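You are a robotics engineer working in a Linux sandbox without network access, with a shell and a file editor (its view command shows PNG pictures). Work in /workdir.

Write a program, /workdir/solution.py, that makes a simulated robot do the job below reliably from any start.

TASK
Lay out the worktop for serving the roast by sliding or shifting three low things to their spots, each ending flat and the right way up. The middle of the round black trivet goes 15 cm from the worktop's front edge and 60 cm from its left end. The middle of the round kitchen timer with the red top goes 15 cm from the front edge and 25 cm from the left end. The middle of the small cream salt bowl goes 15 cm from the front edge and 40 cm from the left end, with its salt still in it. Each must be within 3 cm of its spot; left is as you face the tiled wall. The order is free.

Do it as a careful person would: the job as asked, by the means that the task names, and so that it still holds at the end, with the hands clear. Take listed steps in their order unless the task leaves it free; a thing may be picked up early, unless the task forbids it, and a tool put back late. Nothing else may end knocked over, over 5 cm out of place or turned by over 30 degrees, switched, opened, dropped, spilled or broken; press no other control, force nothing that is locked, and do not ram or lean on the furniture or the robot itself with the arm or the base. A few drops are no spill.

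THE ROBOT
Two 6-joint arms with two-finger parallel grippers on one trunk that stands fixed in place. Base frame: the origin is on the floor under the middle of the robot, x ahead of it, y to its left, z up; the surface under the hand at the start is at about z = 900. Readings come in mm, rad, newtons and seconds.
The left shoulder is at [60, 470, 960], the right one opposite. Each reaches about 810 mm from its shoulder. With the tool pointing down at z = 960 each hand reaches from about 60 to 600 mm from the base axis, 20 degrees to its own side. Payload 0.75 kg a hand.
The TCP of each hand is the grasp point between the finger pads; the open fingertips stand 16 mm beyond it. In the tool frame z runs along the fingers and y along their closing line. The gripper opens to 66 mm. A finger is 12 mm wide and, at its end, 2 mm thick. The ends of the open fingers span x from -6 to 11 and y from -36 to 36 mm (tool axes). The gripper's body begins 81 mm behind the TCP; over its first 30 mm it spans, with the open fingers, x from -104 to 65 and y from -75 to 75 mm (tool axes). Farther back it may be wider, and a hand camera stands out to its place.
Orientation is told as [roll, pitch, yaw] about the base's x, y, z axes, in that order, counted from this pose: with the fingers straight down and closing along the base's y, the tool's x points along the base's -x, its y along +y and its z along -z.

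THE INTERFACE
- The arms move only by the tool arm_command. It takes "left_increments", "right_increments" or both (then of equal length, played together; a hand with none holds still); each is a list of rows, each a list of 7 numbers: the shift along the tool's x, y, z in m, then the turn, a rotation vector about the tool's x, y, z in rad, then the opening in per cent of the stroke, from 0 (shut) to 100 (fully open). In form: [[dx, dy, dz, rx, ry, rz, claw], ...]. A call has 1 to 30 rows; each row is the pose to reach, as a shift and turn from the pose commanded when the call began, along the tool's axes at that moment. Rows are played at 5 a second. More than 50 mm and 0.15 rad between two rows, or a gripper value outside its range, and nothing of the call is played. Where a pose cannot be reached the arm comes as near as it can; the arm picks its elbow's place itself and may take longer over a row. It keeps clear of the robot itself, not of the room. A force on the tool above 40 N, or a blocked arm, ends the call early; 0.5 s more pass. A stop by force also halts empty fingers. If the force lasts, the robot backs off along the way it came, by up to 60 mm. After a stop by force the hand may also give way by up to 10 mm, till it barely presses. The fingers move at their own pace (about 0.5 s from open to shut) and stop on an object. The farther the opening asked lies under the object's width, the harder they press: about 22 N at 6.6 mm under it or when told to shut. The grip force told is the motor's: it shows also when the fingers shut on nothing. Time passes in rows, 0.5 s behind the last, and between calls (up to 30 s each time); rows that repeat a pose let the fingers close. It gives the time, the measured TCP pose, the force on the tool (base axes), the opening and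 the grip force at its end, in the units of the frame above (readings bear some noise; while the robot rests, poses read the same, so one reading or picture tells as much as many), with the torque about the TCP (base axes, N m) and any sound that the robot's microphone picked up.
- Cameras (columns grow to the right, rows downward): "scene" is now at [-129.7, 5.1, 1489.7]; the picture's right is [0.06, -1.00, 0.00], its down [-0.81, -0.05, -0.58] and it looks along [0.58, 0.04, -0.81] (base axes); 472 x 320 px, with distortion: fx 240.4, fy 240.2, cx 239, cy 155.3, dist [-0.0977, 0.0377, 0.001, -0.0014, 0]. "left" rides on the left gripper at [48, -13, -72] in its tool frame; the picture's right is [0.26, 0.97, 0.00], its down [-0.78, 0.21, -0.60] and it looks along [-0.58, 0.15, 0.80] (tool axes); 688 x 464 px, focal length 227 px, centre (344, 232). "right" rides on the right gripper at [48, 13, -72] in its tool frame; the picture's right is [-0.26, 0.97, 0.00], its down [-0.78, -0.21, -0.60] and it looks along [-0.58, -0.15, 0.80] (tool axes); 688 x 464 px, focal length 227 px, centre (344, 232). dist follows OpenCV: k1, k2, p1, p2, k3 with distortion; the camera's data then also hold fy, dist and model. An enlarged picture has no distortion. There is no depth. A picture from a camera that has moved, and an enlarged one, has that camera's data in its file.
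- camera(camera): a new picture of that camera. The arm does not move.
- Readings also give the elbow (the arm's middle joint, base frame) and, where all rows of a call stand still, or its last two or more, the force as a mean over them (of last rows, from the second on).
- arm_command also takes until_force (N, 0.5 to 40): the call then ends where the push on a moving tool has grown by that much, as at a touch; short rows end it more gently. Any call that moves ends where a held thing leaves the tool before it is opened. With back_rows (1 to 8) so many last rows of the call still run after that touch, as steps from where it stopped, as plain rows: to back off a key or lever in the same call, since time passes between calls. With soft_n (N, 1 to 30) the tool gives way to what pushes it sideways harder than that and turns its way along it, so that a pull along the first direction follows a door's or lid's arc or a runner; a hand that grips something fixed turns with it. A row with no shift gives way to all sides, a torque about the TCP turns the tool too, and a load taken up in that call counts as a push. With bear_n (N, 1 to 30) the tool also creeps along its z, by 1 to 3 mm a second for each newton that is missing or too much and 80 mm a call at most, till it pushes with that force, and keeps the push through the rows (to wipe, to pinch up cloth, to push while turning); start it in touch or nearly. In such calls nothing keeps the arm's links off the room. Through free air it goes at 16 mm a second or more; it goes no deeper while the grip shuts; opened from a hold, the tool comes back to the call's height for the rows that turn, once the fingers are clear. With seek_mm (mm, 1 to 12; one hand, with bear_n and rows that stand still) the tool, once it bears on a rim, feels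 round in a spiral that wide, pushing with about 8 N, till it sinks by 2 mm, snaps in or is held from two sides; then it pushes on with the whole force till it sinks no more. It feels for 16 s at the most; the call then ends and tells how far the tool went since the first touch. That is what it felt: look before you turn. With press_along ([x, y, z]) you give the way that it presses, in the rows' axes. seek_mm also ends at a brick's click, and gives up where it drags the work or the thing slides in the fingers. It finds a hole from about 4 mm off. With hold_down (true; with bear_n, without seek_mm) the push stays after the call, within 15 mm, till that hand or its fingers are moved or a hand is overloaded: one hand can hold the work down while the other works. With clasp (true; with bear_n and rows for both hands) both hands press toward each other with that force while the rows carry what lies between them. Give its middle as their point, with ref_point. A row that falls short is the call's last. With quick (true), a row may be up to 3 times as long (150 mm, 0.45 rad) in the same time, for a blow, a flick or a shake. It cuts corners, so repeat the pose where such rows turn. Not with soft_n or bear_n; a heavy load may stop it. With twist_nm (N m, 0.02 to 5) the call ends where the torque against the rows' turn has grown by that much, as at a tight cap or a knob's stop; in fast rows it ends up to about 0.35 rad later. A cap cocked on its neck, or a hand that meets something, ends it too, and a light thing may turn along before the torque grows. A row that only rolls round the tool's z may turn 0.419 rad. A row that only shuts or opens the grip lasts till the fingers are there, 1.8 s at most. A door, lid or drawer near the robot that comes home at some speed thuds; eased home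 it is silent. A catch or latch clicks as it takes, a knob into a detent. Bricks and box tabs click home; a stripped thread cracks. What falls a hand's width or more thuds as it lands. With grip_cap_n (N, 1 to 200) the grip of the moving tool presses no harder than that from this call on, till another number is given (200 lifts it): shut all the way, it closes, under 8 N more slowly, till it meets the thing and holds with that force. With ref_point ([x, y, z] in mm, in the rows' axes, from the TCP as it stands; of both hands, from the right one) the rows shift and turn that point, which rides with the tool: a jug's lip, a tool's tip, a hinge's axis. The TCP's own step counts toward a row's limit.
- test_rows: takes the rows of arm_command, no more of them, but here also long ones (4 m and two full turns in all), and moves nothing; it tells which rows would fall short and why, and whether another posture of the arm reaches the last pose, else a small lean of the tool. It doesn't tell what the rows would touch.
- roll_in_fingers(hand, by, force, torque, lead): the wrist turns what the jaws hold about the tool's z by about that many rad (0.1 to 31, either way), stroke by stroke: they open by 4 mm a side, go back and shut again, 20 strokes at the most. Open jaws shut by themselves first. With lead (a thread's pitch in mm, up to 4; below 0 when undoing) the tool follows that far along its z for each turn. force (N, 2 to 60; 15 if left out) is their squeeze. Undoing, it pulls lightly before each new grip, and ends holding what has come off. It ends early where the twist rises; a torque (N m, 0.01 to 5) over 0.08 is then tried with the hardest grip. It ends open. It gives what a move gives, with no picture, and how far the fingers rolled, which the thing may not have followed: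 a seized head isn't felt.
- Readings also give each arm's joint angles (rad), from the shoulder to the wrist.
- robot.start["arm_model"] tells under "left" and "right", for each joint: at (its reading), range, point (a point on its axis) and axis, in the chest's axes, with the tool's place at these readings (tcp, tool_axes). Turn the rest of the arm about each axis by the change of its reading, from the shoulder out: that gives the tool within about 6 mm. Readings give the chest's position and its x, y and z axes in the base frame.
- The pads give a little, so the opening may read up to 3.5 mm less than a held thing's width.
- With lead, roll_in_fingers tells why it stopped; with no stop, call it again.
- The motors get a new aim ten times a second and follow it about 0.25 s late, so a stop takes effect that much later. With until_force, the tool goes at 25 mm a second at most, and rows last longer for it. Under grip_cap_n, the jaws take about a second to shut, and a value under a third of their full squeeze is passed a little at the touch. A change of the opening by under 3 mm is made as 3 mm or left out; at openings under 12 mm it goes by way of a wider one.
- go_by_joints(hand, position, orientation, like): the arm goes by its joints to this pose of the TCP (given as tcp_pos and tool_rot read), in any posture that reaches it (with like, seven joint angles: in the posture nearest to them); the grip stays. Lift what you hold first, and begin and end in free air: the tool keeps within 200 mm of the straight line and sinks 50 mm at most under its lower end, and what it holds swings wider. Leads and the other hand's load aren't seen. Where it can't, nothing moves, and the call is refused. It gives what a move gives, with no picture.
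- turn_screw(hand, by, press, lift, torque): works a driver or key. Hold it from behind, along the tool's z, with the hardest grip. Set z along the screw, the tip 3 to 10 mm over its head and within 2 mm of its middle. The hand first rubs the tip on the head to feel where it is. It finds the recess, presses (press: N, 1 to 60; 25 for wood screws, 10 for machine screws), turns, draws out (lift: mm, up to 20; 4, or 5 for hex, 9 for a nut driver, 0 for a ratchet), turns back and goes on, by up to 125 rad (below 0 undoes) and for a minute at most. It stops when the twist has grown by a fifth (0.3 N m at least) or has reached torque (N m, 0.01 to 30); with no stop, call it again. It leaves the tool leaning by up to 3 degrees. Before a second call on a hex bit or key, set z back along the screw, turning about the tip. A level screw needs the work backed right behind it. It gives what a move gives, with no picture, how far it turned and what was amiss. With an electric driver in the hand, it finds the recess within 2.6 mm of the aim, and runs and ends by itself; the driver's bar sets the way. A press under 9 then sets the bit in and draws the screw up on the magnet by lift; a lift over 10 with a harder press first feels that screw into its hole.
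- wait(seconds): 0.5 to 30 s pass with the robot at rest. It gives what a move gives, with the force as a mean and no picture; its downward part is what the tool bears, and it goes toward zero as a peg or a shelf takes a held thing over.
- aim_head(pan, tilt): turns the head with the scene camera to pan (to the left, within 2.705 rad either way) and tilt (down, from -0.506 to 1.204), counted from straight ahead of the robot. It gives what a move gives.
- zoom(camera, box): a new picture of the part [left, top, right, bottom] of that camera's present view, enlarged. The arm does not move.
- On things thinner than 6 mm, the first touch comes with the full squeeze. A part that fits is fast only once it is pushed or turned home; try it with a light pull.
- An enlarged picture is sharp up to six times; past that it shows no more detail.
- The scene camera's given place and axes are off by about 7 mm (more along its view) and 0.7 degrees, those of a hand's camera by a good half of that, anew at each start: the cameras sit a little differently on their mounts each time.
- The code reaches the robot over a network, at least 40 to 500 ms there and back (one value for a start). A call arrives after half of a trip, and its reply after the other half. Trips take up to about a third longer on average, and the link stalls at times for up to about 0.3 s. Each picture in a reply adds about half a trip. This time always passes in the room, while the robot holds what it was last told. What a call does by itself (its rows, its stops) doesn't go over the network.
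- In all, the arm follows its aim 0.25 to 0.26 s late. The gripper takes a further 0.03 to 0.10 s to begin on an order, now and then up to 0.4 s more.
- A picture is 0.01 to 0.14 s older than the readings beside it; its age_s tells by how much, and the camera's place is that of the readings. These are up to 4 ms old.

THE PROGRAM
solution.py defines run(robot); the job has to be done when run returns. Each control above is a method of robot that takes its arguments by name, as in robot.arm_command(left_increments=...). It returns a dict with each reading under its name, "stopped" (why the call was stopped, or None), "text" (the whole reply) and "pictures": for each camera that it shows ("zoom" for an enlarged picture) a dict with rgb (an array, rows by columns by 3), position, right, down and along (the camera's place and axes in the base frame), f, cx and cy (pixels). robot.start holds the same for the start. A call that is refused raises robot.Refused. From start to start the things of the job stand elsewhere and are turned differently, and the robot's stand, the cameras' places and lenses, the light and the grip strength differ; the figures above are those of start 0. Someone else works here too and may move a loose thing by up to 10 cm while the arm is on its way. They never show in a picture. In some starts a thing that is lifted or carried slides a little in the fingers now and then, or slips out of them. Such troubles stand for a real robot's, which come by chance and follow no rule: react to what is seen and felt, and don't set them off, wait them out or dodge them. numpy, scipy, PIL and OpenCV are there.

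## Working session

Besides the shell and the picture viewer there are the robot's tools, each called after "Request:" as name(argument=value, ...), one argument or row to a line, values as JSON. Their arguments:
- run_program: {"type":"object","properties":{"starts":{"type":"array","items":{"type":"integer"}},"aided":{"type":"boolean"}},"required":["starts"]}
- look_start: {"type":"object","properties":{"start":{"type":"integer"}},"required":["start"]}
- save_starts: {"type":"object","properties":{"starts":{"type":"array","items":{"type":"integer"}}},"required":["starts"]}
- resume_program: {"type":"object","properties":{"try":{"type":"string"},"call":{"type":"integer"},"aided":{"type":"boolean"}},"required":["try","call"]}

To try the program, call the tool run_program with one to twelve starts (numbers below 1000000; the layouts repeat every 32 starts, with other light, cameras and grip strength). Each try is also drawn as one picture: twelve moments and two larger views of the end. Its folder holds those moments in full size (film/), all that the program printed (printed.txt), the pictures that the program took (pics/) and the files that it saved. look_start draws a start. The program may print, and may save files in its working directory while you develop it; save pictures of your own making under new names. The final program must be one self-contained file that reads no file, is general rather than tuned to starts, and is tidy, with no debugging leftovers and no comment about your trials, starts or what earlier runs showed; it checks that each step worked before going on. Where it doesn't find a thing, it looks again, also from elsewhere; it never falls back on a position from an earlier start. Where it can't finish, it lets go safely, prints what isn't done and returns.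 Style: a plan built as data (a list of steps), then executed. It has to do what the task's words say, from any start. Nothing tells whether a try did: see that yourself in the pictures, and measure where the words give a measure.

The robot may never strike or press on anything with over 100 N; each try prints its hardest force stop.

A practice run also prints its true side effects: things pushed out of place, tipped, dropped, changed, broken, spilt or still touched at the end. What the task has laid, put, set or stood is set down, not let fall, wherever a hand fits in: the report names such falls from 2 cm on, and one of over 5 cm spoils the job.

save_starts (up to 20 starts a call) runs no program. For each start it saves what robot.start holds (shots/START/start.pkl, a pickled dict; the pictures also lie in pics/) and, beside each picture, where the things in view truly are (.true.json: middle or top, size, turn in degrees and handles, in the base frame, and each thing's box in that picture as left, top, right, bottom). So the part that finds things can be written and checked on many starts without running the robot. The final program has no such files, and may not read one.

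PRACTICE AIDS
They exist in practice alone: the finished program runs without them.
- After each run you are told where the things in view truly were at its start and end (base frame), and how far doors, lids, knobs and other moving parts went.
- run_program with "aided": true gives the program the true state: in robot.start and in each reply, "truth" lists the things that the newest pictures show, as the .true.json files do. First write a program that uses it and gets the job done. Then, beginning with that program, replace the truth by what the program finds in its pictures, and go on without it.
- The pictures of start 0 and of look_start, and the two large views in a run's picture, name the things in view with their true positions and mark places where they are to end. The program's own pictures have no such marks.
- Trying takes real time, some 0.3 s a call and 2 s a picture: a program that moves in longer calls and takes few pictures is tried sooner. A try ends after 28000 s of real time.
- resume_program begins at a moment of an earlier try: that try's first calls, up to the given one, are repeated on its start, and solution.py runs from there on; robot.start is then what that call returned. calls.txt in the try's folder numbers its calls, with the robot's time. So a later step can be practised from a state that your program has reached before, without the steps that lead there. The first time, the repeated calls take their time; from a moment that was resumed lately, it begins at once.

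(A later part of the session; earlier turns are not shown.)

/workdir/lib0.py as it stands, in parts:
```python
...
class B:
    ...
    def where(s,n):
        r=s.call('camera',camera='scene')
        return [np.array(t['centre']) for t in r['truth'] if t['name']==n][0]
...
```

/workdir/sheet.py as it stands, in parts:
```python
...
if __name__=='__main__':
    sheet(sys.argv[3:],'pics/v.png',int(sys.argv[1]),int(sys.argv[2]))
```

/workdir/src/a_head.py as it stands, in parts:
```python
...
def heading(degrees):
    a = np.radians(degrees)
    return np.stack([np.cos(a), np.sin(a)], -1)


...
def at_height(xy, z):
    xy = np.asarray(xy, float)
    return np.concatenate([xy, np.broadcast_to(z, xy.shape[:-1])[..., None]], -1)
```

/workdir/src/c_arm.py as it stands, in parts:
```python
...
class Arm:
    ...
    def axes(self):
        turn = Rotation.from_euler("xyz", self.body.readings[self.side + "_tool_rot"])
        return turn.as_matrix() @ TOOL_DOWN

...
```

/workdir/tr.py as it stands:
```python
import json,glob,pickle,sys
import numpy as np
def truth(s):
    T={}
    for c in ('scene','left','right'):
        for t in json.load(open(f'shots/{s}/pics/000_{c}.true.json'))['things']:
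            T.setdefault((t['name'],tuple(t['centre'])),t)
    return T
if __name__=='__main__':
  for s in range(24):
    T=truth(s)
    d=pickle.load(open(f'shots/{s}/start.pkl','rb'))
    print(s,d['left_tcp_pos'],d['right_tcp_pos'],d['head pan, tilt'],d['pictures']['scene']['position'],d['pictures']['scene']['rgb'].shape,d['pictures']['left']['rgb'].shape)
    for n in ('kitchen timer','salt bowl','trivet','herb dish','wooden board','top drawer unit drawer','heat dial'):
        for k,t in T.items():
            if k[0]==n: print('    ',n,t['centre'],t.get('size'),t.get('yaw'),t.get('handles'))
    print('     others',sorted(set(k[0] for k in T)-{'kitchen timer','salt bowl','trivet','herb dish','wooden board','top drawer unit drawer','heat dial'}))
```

```bash
cd /workdir; cat > trace.py <<'E'
import pickle,sys,numpy as np
from scipy.spatial.transform import Rotation as Rot
R0=np.diag([-1.,1,-1])
np.set_printoptions(suppress=True,linewidth=200)
def trace(run,side,name,i0,i1):
    L=pickle.load(open(f'runs/{run}/log.pkl','rb'))
    for i in range(i0,min(i1,len(L))):
        e=L[i]
        if e['name']!='arm_command' or side+'_increments' not in e['args']: continue
        p=L[i-1]['read']; r=e['read']; R=Rot.from_euler('xyz',p[side+'_tool_rot']).as_matrix()@R0
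        d=R@np.array(e['args'][side+'_increments'][-1][:3])*1000
        t=e['true'].get(name,{})
        print(i,e['tag'][:6],'cmd',np.round(d).astype(int),'at',np.round(r[side+'_tcp_pos']).astype(int),'F',np.round(r[side+'_wrist_force']).astype(int),'q',np.round(np.degrees(r[side+'_joint angles'])[[0,1,3,4,5]],1),t.get('centre'),t.get('tilt'),'STOP' if r['stopped'] else '')
if __name__=='__main__': trace(sys.argv[1],sys.argv[2],sys.argv[3],int(sys.argv[4]),int(sys.argv[5]))
E
python3 trace.py 007_start1 right 'salt bowl' 32 52; echo; python3 trace.py 007_start3 right trivet 78 96
```

```text
33 go cmd [194 341 -87] at [ 452 -190 1018] F [-10  -9  -4] q [35.9 10.9 86.3 -0.9 62.5] [444.0, -127.0, 920.0] 0 
34 go cmd [-1  6  3] at [ 452 -183 1020] F [-9 -7 -3] q [36.3 11.  86.1 -0.3 61.6] [444.0, -127.0, 920.0] 0 
37 down cmd [ -1  -1 -70] at [ 454 -180  958] F [2 1 7] q [36.4 13.5 95.  -0.2 49. ] [444.0, -127.0, 920.0] 0 
38 down cmd [-2 -4 -8] at [ 451 -183  950] F [1 1 5] q [36.4 13.6 96.3 -0.4 48.2] [444.0, -127.0, 920.0] 0 
41 touch cmd [  0  -1 -43] at [ 450 -185  926] F [-7 -5 -2] q [36.3 15.2 98.9 -0.4 44.5] [444.0, -127.0, 920.0] 0 STOP
42 push cmd [ 2  1 13] at [ 450 -185  934] F [-6 -5 -5] q [36.2 15.2 96.8 -0.5 47.8] [444.0, -127.0, 920.0] 0 
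43 push cmd [-3  8  5] at [ 448 -178  935] F [-2 -2 -3] q [37.3 15.2 96.8 -1.1 47.1] [444.0, -127.0, 920.0] 0 
44 push cmd [-4  8  3] at [ 444 -171  937] F [-3 -4 -6] q [38.3 15.2 96.5 -1.5 47.1] [444.0, -127.0, 920.0] 0 
45 push cmd [-11  23   1] at [ 435 -148  947] F [-8 -9 -4] q [41.7 15.1 94.9 -3.6 47.4] [441.0, -106.0, 920.0] 0 
46 push cmd [-12  21  -8] at [ 426 -128  949] F [ -8 -12   2] q [44.6 16.2 93.  -5.3 48.3] [437.0, -90.0, 920.0] 0 
47 push cmd [-14  22 -10] at [ 418 -108  948] F [ -7 -16  10] q [47.1 17.8 90.7 -6.3 49.4] [429.0, -71.0, 920.0] 0 
48 push cmd [-17  23 -10] at [406 -85 948] F [ -5 -18  13] q [50.2 19.5 88.2 -7.6 50.4] [418.0, -48.0, 920.0] 0 
49 push cmd [-16  21 -10] at [394 -66 948] F [ -5 -20  19] q [52.9 21.2 85.4 -8.5 52.2] [406.0, -28.0, 920.0] 0 
50 push cmd [-14  23 -10] at [383 -42 948] F [ -6 -26  24] q [55.6 23.3 81.9 -9.1 53.8] [394.0, -5.0, 921.0] 1 

80 down cmd [  1   5 -73] at [ 419 -320  939] F [2 0 6] q [ 15.2   8.1 104.7  16.   65.6] [402.0, -213.0, 909.0] 0 
83 touch cmd [ -2  -2 -38] at [ 417 -319  921] F [-11  -3  -4] q [ 15.2   9.7 106.4  16.8  63.3] [402.0, -213.0, 909.0] 0 STOP
84 push cmd [-1 -2  4] at [ 416 -321  921] F [-5  0 -5] q [ 15.1   9.7 106.3  16.8  63.9] [402.0, -213.0, 909.0] 0 
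85 push cmd [0 7 4] at [ 415 -316  921] F [ 6  0 -4] q [ 15.9   9.7 106.3  16.7  63.6] [402.0, -213.0, 909.0] 0 
86 push cmd [ 0 10  4] at [ 414 -307  924] F [ 1 -1 -6] q [ 17.3   9.6 105.9  16.5  63.5] [402.0, -213.0, 909.0] 0 
87 push cmd [-2 24  2] at [ 413 -286  928] F [-3 -4 -4] q [ 20.7   9.5 105.   15.6  62.4] [399.0, -197.0, 909.0] 0 
88 push cmd [-4 27 -3] at [ 410 -259  935] F [-13  -8   0] q [ 24.2   9.9 103.3  16.2  62. ] [399.0, -170.0, 909.0] 0 
89 push cmd [ -5  23 -10] at [ 411 -237  935] F [-11 -12   9] q [ 27.1  11.6 100.8  15.7  61.8] [405.0, -148.0, 909.0] 0 
90 push cmd [ -9  24 -10] at [ 406 -215  936] F [-10 -15  18] q [30.1 12.7 99.2 15.4 61.5] [405.0, -127.0, 909.0] 0 
91 push cmd [ -8  26 -10] at [ 403 -189  936] F [-13 -20  24] q [33.2 14.6 96.4 15.5 61.6] [401.0, -101.0, 909.0] 0 
92 push cmd [ -8  23 -11] at [ 399 -167  936] F [-1  0  2] q [36.1 16.2 94.  14.9 61.7] [396.0, -78.0, 909.0] 0 STOP
95 back cmd [-4  4 -7] at [ 398 -167  936] F [-11 -12   2] q [36.3 16.2 93.9 14.5 62. ] [396.0, -78.0, 909.0] 0 
```

```bash
cd /workdir; python3 trace.py 007_start5 right 'kitchen timer' 8 27; cat > fric.py <<'E'
import pickle,sys,numpy as np
from scipy.spatial.transform import Rotation as Rot
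import matplotlib; matplotlib.use('Agg'); import matplotlib.pyplot as plt
E
python3 fric.py; cat > fric.py <<'E'
import pickle,sys,numpy as np
from scipy.spatial.transform import Rotation as Rot
R0=np.diag([-1.,1,-1]); np.set_printoptions(suppress=True,linewidth=200,precision=2)
IDX=[0,1,3,4,5,6]
def jac(m,q):
    R=np.eye(3); t=np.zeros(3); ax=[];pt=[]
    for j in IDX:
        a=np.array(m['axis'][j]);p=np.array(m['point'][j]); ax.append(R@a); pt.append(R@p+t)
        r=Rot.from_rotvec(a*(q[j]-m['at'][j])).as_matrix(); t=R@(p-r@p)+t; R=R@r
    tcp=R@m['tcp']+t
    return np.array([np.r_[np.cross(a,tcp-p)/1000,a] for a,p in zip(ax,pt)]).T
if __name__=='__main__':
  for s in (1,2,3,5,8,10,12,17):
    L=pickle.load(open(f'runs/007_start{s}/log.pkl','rb')); M=pickle.load(open(f'shots/{s}/start.pkl','rb'))['arm_model']
    for side in ('right','left'):
      D=[]
      for i in range(1,len(L)):
        e=L[i]
        if e['name']!='arm_command' or side+'_increments' not in e['args'] or e['read']['stopped']: continue
        p=L[i-1]['read']; r=e['read']; R=Rot.from_euler('xyz',p[side+'_tool_rot']).as_matrix()@R0
        row=np.array(e['args'][side+'_increments'][-1]); 
        if np.linalg.norm(row[:3])>.04: continue
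        q0,q1=np.array(p[side+'_joint angles']),np.array(r[side+'_joint angles'])
        J=jac(M[side],(q0+q1)/2); dc=np.linalg.solve(J,np.r_[R@row[:3],R@row[3:6]]); dq=(q1-q0)[IDX]
        t0=jac(M[side],q0).T@np.r_[p[side+'_wrist_force'],p[side+'_torque']]; t1=jac(M[side],q1).T@np.r_[r[side+'_wrist_force'],r[side+'_torque']]
        D.append((dc,dq,t0,t1))
      if len(D)<10: continue
      D=np.array(D); out=''
      for j in (0,1,2,4):
        ds=D[:,0,j]-D[:,1,j]; dt=D[:,3,j]-D[:,2,j]; kp=-(ds@dt)/(ds@ds); res=np.std(dt+kp*ds)
        up=D[D[:,1,j]>.008,3,j]; dn=D[D[:,1,j]<-.008,3,j]
        out+=f' | j{j} kp {kp:5.0f} r{res:.1f} +{np.median(up) if len(up) else np.nan:5.1f} -{np.median(dn) if len(dn) else np.nan:5.1f}'
      print(s,side[0],out)
E
python3 fric.py
```

```text
8 go cmd [ 128  493 -100] at [ 385  -30 1005] F [ -9 -13  -2] q [49.4 17.6 83.5 15.5 48. ] [405.0, 25.0, 917.0] 0 
9 go cmd [4 5 3] at [ 387  -22 1008] F [-11 -12  -1] q [49.4 18.4 82.  16.9 47.9] [405.0, 25.0, 917.0] 0 
12 down cmd [  2  -3 -72] at [390 -24 942] F [0 2 6] q [48.9 21.9 90.  22.1 36.6] [405.0, 25.0, 917.0] 0 
15 touch cmd [ -1  -1 -45] at [392 -24 914] F [-3 -2 -3] q [48.7 24.3 91.7 23.9 33.3] [405.0, 25.0, 917.0] 0 STOP
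16 push cmd [-3  0 10] at [389 -27 914] F [ 2  0 -7] q [48.9 24.3 90.9 21.8 35.6] [405.0, 25.0, 917.0] 0 
17 push cmd [ 2 10 10] at [388 -20 921] F [-1 -2 -4] q [49.4 24.3 89.8 21.9 35.9] [405.0, 25.0, 917.0] 0 
18 push cmd [ 6 11  3] at [395  -8 941] F [-10 -13  -2] q [49.8 24.3 86.8 21.  35.9] [406.0, 26.0, 917.0] 0 
19 push cmd [  4  17 -17] at [402  10 928] F [-11 -16  -1] q [50.6 29.  81.1 19.2 38. ] [412.0, 43.0, 917.0] 0 
20 push cmd [ 4 18 -3] at [406  28 923] F [-12 -16   0] q [51.5 32.8 75.3 18.  40.2] [416.0, 61.0, 917.0] 0 
21 push cmd [ 7 19  1] at [412  47 924] F [-13 -17  -1] q [52.3 36.6 68.4 16.2 42.8] [422.0, 81.0, 917.0] 0 
22 push cmd [ 7 18  1] at [419  66 924] F [-14 -20  -1] q [52.9 41.  60.5 14.8 46.1] [429.0, 99.0, 917.0] 0 
25 back cmd [ -7 -19   7] at [409  51 913] F [15 21  1] q [52.7 38.2 67.2 15.8 43.6] [429.0, 100.0, 917.0] 0 
26 back cmd [  0   0 102] at [ 408   49 1003] F [ 1  2 -8] q [52.7 35.3 54.6 12.5 59.6] [429.0, 100.0, 917.0] 0 
1 r  | j0 kp   103 r0.5 + -0.7 - -0.2 | j1 kp    61 r1.3 + -0.1 - -0.0 | j2 kp   316 r1.6 + -3.0 -  3.9 | j4 kp    45 r1.6 +  2.0 -  0.3
2 r  | j0 kp    72 r0.5 + -0.4 -  0.2 | j1 kp   -29 r1.4 +  1.5 - -1.2 | j2 kp   258 r3.1 + -4.8 -  5.1 | j4 kp   -51 r2.5 +  2.2 -  0.6
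2 l  | j0 kp   325 r0.8 + -1.3 -  2.1 | j1 kp   -45 r1.7 +  2.1 - -0.5 | j2 kp   297 r2.4 + -5.8 -  6.1 | j4 kp  -182 r2.4 +  3.5 - -3.6
3 r  | j0 kp   149 r0.6 + -0.7 -  0.8 | j1 kp   102 r2.3 +  0.1 - -2.3 | j2 kp   302 r2.8 + -6.1 -  4.0 | j4 kp    29 r2.1 +  2.0 - -0.1
5 r  | j0 kp   132 r0.8 + -0.5 - -0.4 | j1 kp    24 r2.2 +  0.4 - -0.5 | j2 kp   365 r2.7 + -4.4 -  4.3 | j4 kp    35 r2.6 +  1.6 - -2.0
8 r  | j0 kp    71 r0.6 + -0.4 -  0.3 | j1 kp    23 r1.7 +  0.3 - -2.7 | j2 kp   439 r1.9 + -4.0 -  4.6 | j4 kp    74 r2.1 +  3.0 -  0.1
8 l  | j0 kp   209 r0.7 + -1.2 -  1.3 | j1 kp  -103 r1.7 +  1.4 - -0.8 | j2 kp   365 r3.4 + -5.8 -  5.3 | j4 kp  -164 r2.6 +  2.6 - -3.6
10 r  | j0 kp    68 r0.6 + -0.8 -  0.6 | j1 kp   -22 r1.2 +  1.0 - -0.5 | j2 kp   350 r2.2 + -4.9 -  5.0 | j4 kp   -10 r2.1 +  3.0 - -2.4
12 r  | j0 kp    51 r0.7 + -0.8 -  0.2 | j1 kp    -2 r2.6 +  0.2 - -1.9 | j2 kp   300 r2.3 + -6.6 -  4.0 | j4 kp  -103 r2.4 +  2.8 - -1.1
12 l  | j0 kp   199 r1.1 + -1.2 -  1.9 | j1 kp    -9 r1.6 + -1.2 - -0.6 | j2 kp   440 r2.6 + -5.9 -  5.0 | j4 kp  -126 r3.3 +  3.1 - -3.9
17 r  | j0 kp    20 r0.4 + -0.4 - -0.4 | j1 kp   -36 r0.7 +  0.8 - -0.4 | j2 kp   365 r1.9 + -3.9 -  4.9 | j4 kp   186 r1.8 +  3.1 - -0.4
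17 l  | j0 kp   202 r0.8 + -1.1 -  1.5 | j1 kp   -58 r1.0 +  nan - -0.5 | j2 kp   353 r2.6 + -5.1 -  4.3 | j4 kp  -196 r2.3 +  2.2 - -3.6Traceback (most recent call last):
  File "/workdir/fric.py", line 3, in <module>
    import matplotlib; matplotlib.use('Agg'); import matplotlib.pyplot as plt
    ^^^^^^^^^^^^^^^^^
ModuleNotFoundError: No module named 'matplotlib'
```

```bash
cd /workdir; cat > fric2.py <<'E'
from fric import *
import glob
def fk(m,q):
    R=np.eye(3); t=np.zeros(3)
    for j in IDX:
        a=np.array(m['axis'][j]);p=np.array(m['point'][j])
        r=Rot.from_rotvec(a*(q[j]-m['at'][j])).as_matrix(); t=R@(p-r@p)+t; R=R@r
    return R@m['tcp']+t+[0,0,960],R@Rot.from_matrix(np.array(m['tool_axes']).T).as_matrix()
def ik(m,q,p,R):
    q=q.copy()
    for _ in range(8):
        a,B=fk(m,q); q[IDX]+=np.clip(np.linalg.solve(jac(m,q),np.r_[(p-a)/1000,Rot.from_matrix(R@B.T).as_rotvec()]),-.3,.3)
    return q
for s in (1,2,3,5,8,10,12,17):
    L=pickle.load(open(f'runs/007_start{s}/log.pkl','rb')); S=pickle.load(open(f'shots/{s}/start.pkl','rb')); M=S['arm_model']
    for side in ('right','left'):
      m=M[side]; gaps=[[] for _ in range(6)]; last=np.zeros(6); acc=np.zeros(6); fe=[]
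      for i in range(1,len(L)):
        e=L[i]
        if e['name']!='arm_command' or side+'_increments' not in e['args']: continue
        p=L[i-1]['read']; r=e['read']; R=Rot.from_euler('xyz',p[side+'_tool_rot']).as_matrix()@R0
        row=np.array(e['args'][side+'_increments'][-1]); q0,q1=np.array(p[side+'_joint angles']),np.array(r[side+'_joint angles'])
        fe.append(fk(m,q1)[0]-r[side+'_tcp_pos'])
        dq=(q1-q0)[IDX]; mv=np.where(np.abs(dq)>.008,np.sign(dq),0)
        if r['stopped'] or np.linalg.norm(row[:3])>.11 or np.linalg.norm(row[3:6])>.1: last=mv*(0 if r['stopped'] else 1); acc[:]=0; continue
        a,B=fk(m,q0); dc=(ik(m,q0,a+B@row[:3]*1000,B@Rot.from_rotvec(row[3:6]).as_matrix())-q0)[IDX]
        acc+=dc-dq
        for j in range(6):
            if mv[j]:
                if last[j]==-mv[j]: gaps[j].append(np.degrees(acc[j]*mv[j]))
                last[j]=mv[j]; acc[j]=0
      if len(fe)>15: print(s,side[0],' | '.join('%5.2f±%.2f n%d'%(np.median(g),np.std(g),len(g)) if g else '      -     ' for g in gaps),'fk',np.abs(fe).max(0))
E
python3 fric2.py
```

```text
1 r  0.96±0.00 n1 |  1.62±0.30 n3 |  1.09±0.24 n5 | -0.11±0.31 n6 |  0.26±0.40 n6 |  0.47±0.33 n4 fk [0.74 0.66 0.75]
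2 r  0.77±0.14 n3 |  2.26±0.14 n2 |  1.34±0.54 n5 |  0.39±0.27 n3 |  0.25±0.53 n6 |  0.37±0.25 n5 fk [0.56 0.76 0.88]
2 l  0.46±0.10 n2 |  2.66±0.00 n1 |  1.25±0.62 n5 | -0.22±0.00 n1 |  0.80±0.40 n3 |  0.52±0.25 n4 fk [0.71 0.61 1.14]
3 r  0.85±0.00 n1 |  2.33±0.66 n4 |  1.27±0.26 n9 |  0.06±0.43 n9 |  0.29±0.29 n7 |  0.07±0.72 n9 fk [0.72 0.67 0.89]
5 r  0.92±0.37 n4 |  2.04±0.91 n5 |  0.82±0.56 n11 |  0.02±0.22 n6 |  0.38±0.39 n8 |  0.59±0.11 n7 fk [0.75 0.62 0.93]
8 r  0.99±0.47 n2 |  1.64±0.17 n3 |  1.12±0.47 n10 | -0.43±0.36 n5 |  0.38±0.53 n8 |  0.56±0.47 n7 fk [0.52 0.48 0.66]
8 l  0.37±0.00 n1 |  1.81±0.64 n3 |  0.61±0.18 n3 |  0.15±0.20 n2 |  0.40±0.40 n3 |  0.12±0.03 n2 fk [0.31 0.52 0.77]
10 r  0.42±0.45 n6 |  1.74±0.21 n5 |  1.35±0.58 n13 |  0.16±0.32 n8 |  0.12±0.44 n10 |  0.33±0.41 n9 fk [0.73 0.72 0.68]
12 r  1.14±0.10 n2 |  2.61±0.51 n4 |  1.48±0.86 n7 | -0.24±0.30 n5 |  0.76±0.38 n5 |  0.55±0.43 n5 fk [0.76 0.84 0.81]
12 l  0.44±0.00 n1 |  3.03±0.00 n1 |  1.33±0.42 n6 |       -      |  0.29±0.06 n2 |  0.19±0.31 n4 fk [0.5  0.55 0.6 ]
17 r  1.01±0.00 n1 |  2.06±0.00 n1 |  1.20±0.14 n3 | -0.19±0.28 n2 |  0.15±0.37 n4 |  0.04±0.22 n2 fk [0.7  0.76 0.58]
17 l  0.51±0.03 n2 |       -      |  1.18±0.26 n6 |  0.29±0.20 n3 |  0.55±0.25 n4 |  0.32±0.27 n4 fk [0.44 0.55 0.68]
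```

```bash
cd /workdir; cat > show.py <<'E'
import pickle,sys,numpy as np,cv2
def grid(ims,cols,w,out='pics/v.png'):
    ims=[cv2.resize(i,(w,int(i.shape[0]*w/i.shape[1])),interpolation=cv2.INTER_AREA if i.shape[1]>w else cv2.INTER_CUBIC) for i in ims]
    h=max(i.shape[0] for i in ims); rows=-(-len(ims)//cols); W=np.zeros((h*rows,w*cols,3),np.uint8)
    for k,i in enumerate(ims): W[k//cols*h:k//cols*h+i.shape[0],k%cols*w:k%cols*w+w]=i
    cv2.imwrite(out,W[:,:,::-1])
def lab(im,t):
    im=im.copy(); cv2.putText(im,t,(4,int(im.shape[1]/28)),0,im.shape[1]/800,(255,255,0),1); return im
E
python3 -c "
from show import *
ims=[]
for s,names in ((17,('timer',)),(2,('trivet',)),(5,('trivet',)),(8,('timer',))):
    L=pickle.load(open(f'runs/007_start{s}/log.pkl','rb'))
    for e in L:
        for c,p in e['pics'].items():
            if e['tag'].endswith(names) and not e['tag'].startswith('survey') and (c!='scene' or e['tag'].startswith('end')): ims.append(lab(p['rgb'],f'{s} '+e['tag']))
grid(ims,4,390)"
```

```text
(no output)
```

View /workdir/pics/v.png

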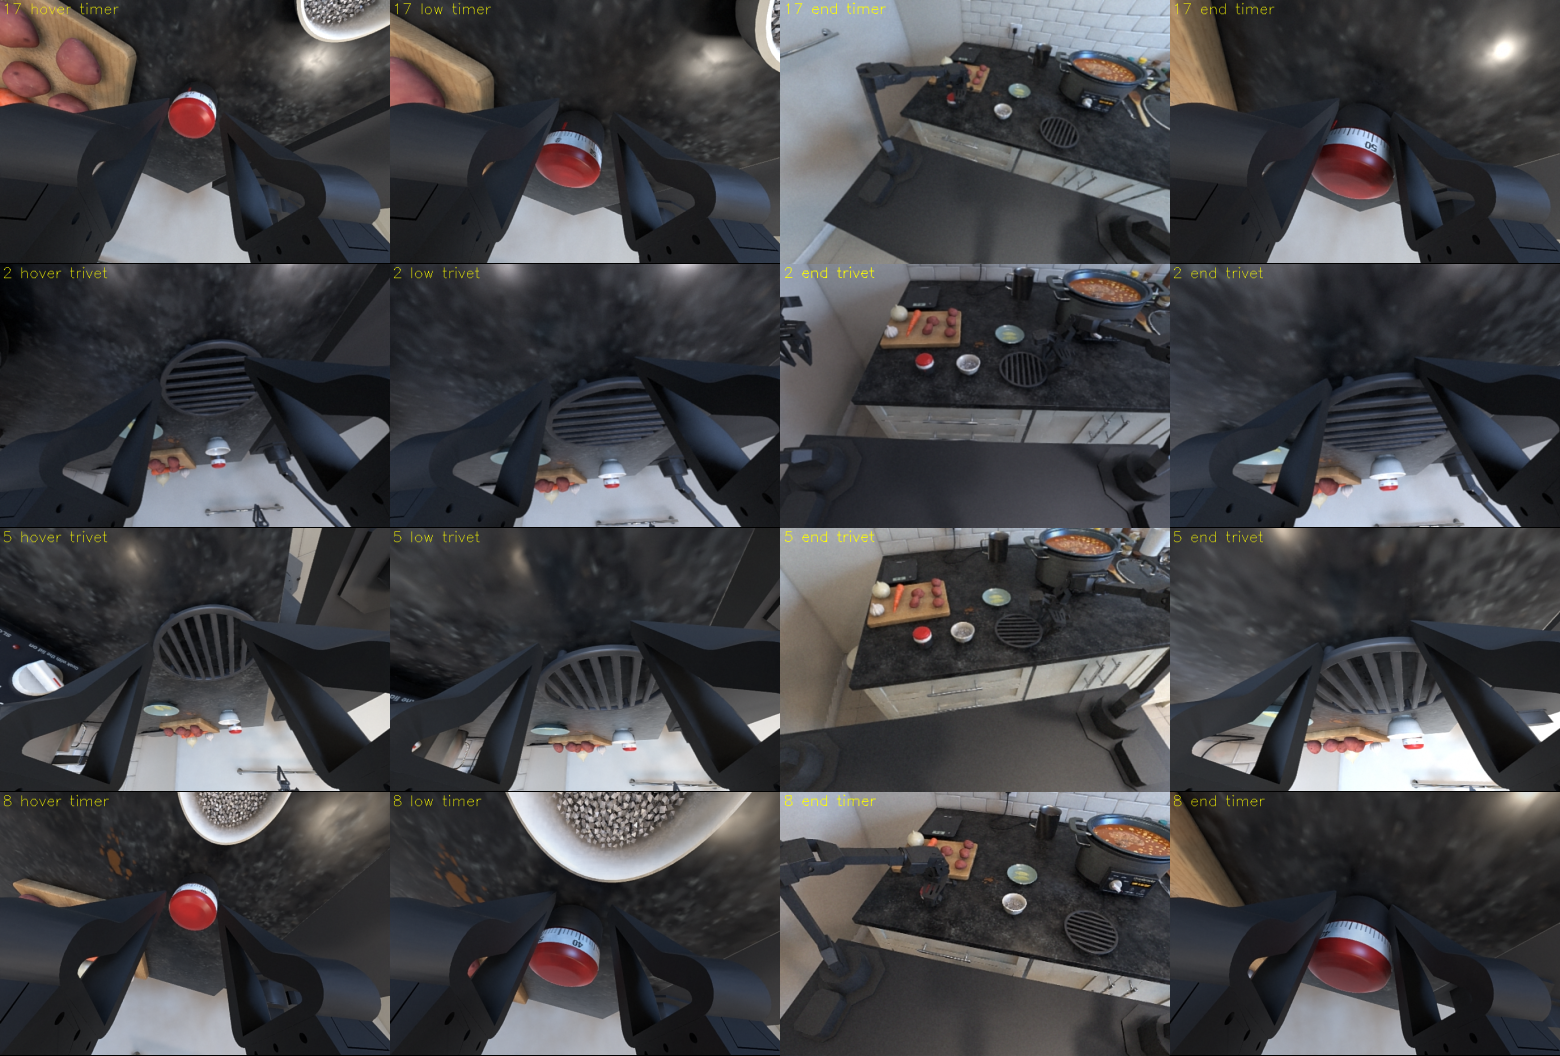

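```bash
cd /workdir; cat > src/b0_view.py <<'E'
# ------------------------------------------------------------------- pictures

class View:
    """A picture together with its camera."""

    def __init__(self, picture):
        self.rgb = picture["rgb"].astype(np.float32)
        self.position = np.array(picture["position"], float)
        self.axes = np.array([picture[k] for k in ("right", "down", "along")], float)
        self.focal = np.array([picture["f"], picture.get("fy", picture["f"])])
        self.centre = np.array([picture["cx"], picture["cy"]])
        self.dist = picture.get("dist", np.zeros(5))
        self.size = np.array(self.rgb.shape[1::-1])

    def project(self, points):
        """Pixel positions of points; those behind the camera land far outside."""
        local = (points - self.position) @ self.axes.T
        x, y = np.moveaxis(local[..., :2] / np.maximum(local[..., 2:], 1.0), -1, 0)
        k1, k2, p1, p2, k3 = self.dist
        r = np.minimum(x * x + y * y, 3.0)
        gain = 1 + r * (k1 + r * (k2 + r * k3))
        bent = np.stack([x * gain + 2 * p1 * x * y + p2 * (r + 2 * x * x),
                         y * gain + 2 * p2 * x * y + p1 * (r + 2 * y * y)], -1)
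        return bent * self.focal + self.centre

    def read(self, image, pixels):
        """Values of an image of this view at pixel positions; NaN outside it."""
        where = np.moveaxis(pixels[..., ::-1] - 0.5, -1, 0)
        return ndimage.map_coordinates(image, where, order=1, cval=np.nan)

    def sample(self, image, xy, z):
        return self.read(image, self.project(at_height(xy, z)))

    @property
    def lightness(self):
        """Logarithmic, so that differences do not depend on the light."""
        return np.log(self.rgb.mean(2) + 8)


E
cat > data.py <<'E'
import pickle,numpy as np,glob
from tr import truth
def surveys(runs='007'):
    for f in sorted(glob.glob(f'runs/{runs}_start*/log.pkl')):
        L=pickle.load(open(f,'rb')); yield f.split('/')[1],L
def shots():
    for s in range(24):
        d=pickle.load(open(f'shots/{s}/start.pkl','rb')); yield s,d,{k[0]:t for k,t in truth(s).items()}
E
cat src/a_head.py src/b0_view.py > vis.py; python3 -c "
from vis import *; from data import *; from show import *
ims=[]
for n,L in surveys():
    e=[e for e in L if e['tag']=='survey' and e['pics']][0]; v=View(e['pics']['scene']); d=e['true']['herb dish']['centre']; f,l=d[0]-360,d[1]+565
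    X,Y=np.meshgrid(np.arange(f+400,f-130,-2.),np.arange(l+150,l-1100,-2.),indexing='ij')
    im=np.nan_to_num(np.stack([v.sample(v.rgb[...,c],np.stack([X,Y],-1),900.) for c in range(3)],-1))
    im=np.ascontiguousarray((255*(im/255)**.7).astype(np.uint8)); im[200,::8]=(0,255,0); im[::8,75]=(0,255,0)
    ims.append(lab(im,n+' f=%d'%v.focal[0]))
grid(ims,2,625)"
```

```text
(no output)
```

View /workdir/pics/v.png

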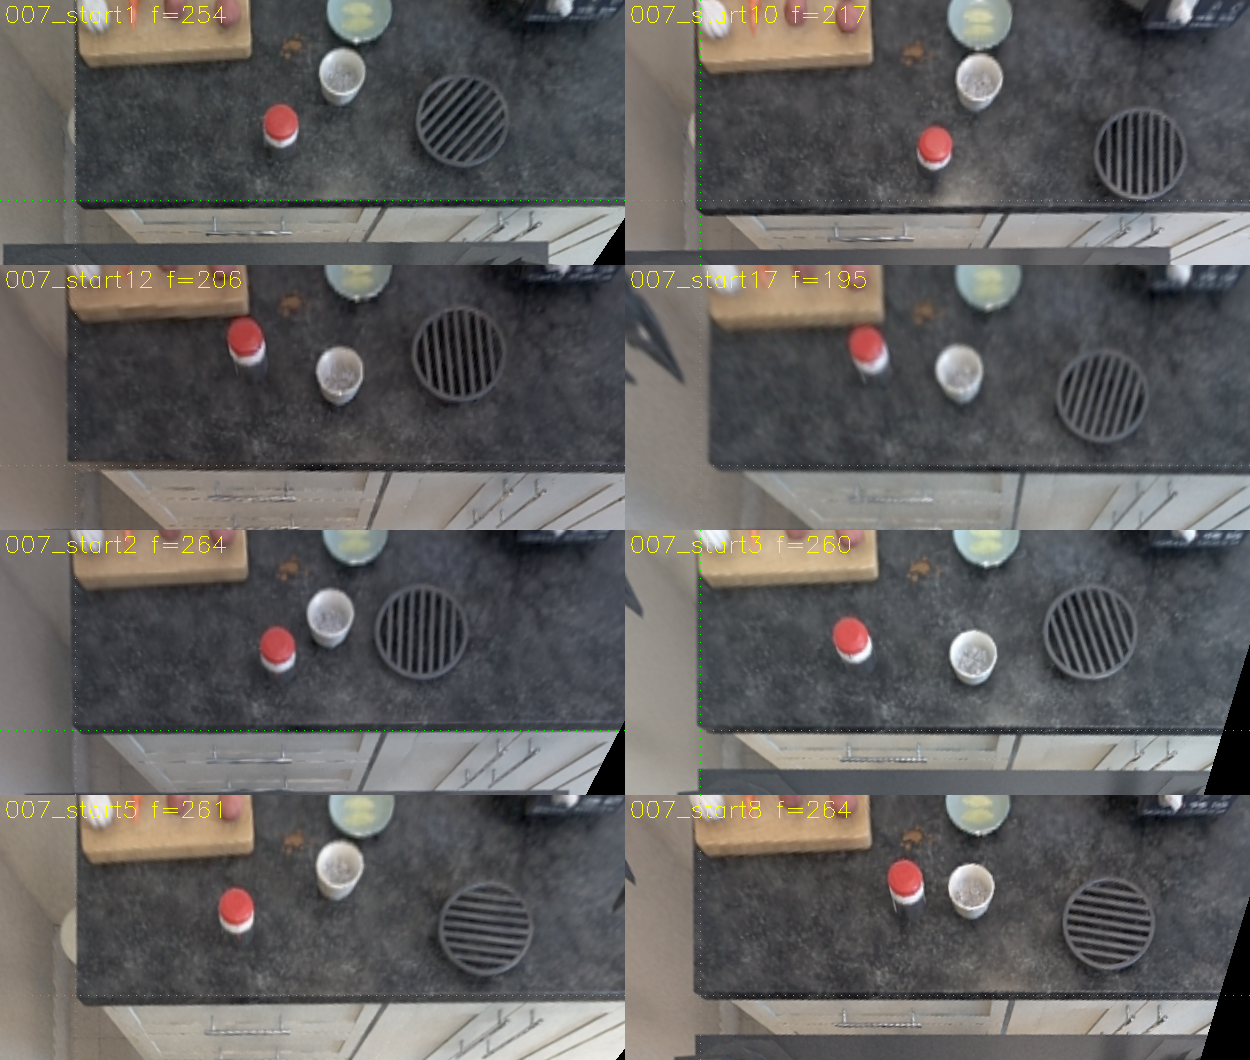

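```bash
cd /workdir; python3 -c "
from vis import *; from data import *; from show import *
ims=[];a=[];b=[]
PROF={'timer':[(31,0),(31,34),(30,36),(30,47),(30,51),(27,55),(20,62)],'salt bowl':[(41.5,41),(39,28),(34,15),(27,6),(21,0)]}
for n,L in list(surveys())[:8]:
    if n[-2:] not in ('t1','t3','t8'): continue
    e=[e for e in L if e['tag']=='survey trivet'][0]; v=View(e['pics']['zoom']); t=e['true']['trivet']; c=np.array(t['centre'][:2])
    g=np.arange(-115,115,.5); U,V=np.meshgrid(g,g); h=heading(t['yaw']); xy=c+U[...,None]*h+V[...,None]*np.array([h[1],-h[0]])
    im=np.nan_to_num(v.sample(v.lightness,xy,918.)); im=np.clip((im-3.)/1.9*255,0,255).astype(np.uint8); im=np.dstack([im]*3)
    for k in range(30,460,20): im[k,:8]=(255,255,0); im[:8,k]=(255,255,0)
    ims.append(im)
    for nm,tn,out in (('timer','kitchen timer',a),('salt bowl','salt bowl',b)):
        e=[e for e in L if e['tag']=='survey '+nm][0]; v=View(e['pics']['zoom']); c=np.array(e['true'][tn]['centre'][:2])
        rgb=v.rgb; m=(rgb[...,0]>1.6*rgb[...,1]+15) if nm=='timer' else rgb.min(2)>120
        p=v.project(at_height(c,930.)).astype(int); box=np.zeros_like(m); box[max(0,p[1]-95):p[1]+95,p[0]-95:p[0]+95]=1; m&=box
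        lb,_=ndimage.label(m); m=lb==np.argmax(np.bincount(lb[lb>0])); ys,xs=np.nonzero(m)
        P=[v.project(at_height(c+r*heading(np.arange(0,360,9.)),900.+z)) for r,z in PROF[nm]]
        ref=np.vstack(P[3:] if nm=='timer' else P); sh=np.array([(xs.min()+xs.max()+1)/2-(ref[:,0].min()+ref[:,0].max())/2,ys.min()-ref[:,1].min()])
        im=cv2.resize((255*(rgb/255)**.7).astype(np.uint8),None,fx=3,fy=3,interpolation=cv2.INTER_CUBIC)
        for Q in P:
            for q in (Q+sh)*3: cv2.circle(im,tuple(q.astype(int)),2,(0,255,0),-1)
        p=((p+sh)*3).astype(int); out.append(im[p[1]-240:p[1]+210,p[0]-260:p[0]+260])
grid(ims+a+b,3,460)"
```

```text
(no output)
```

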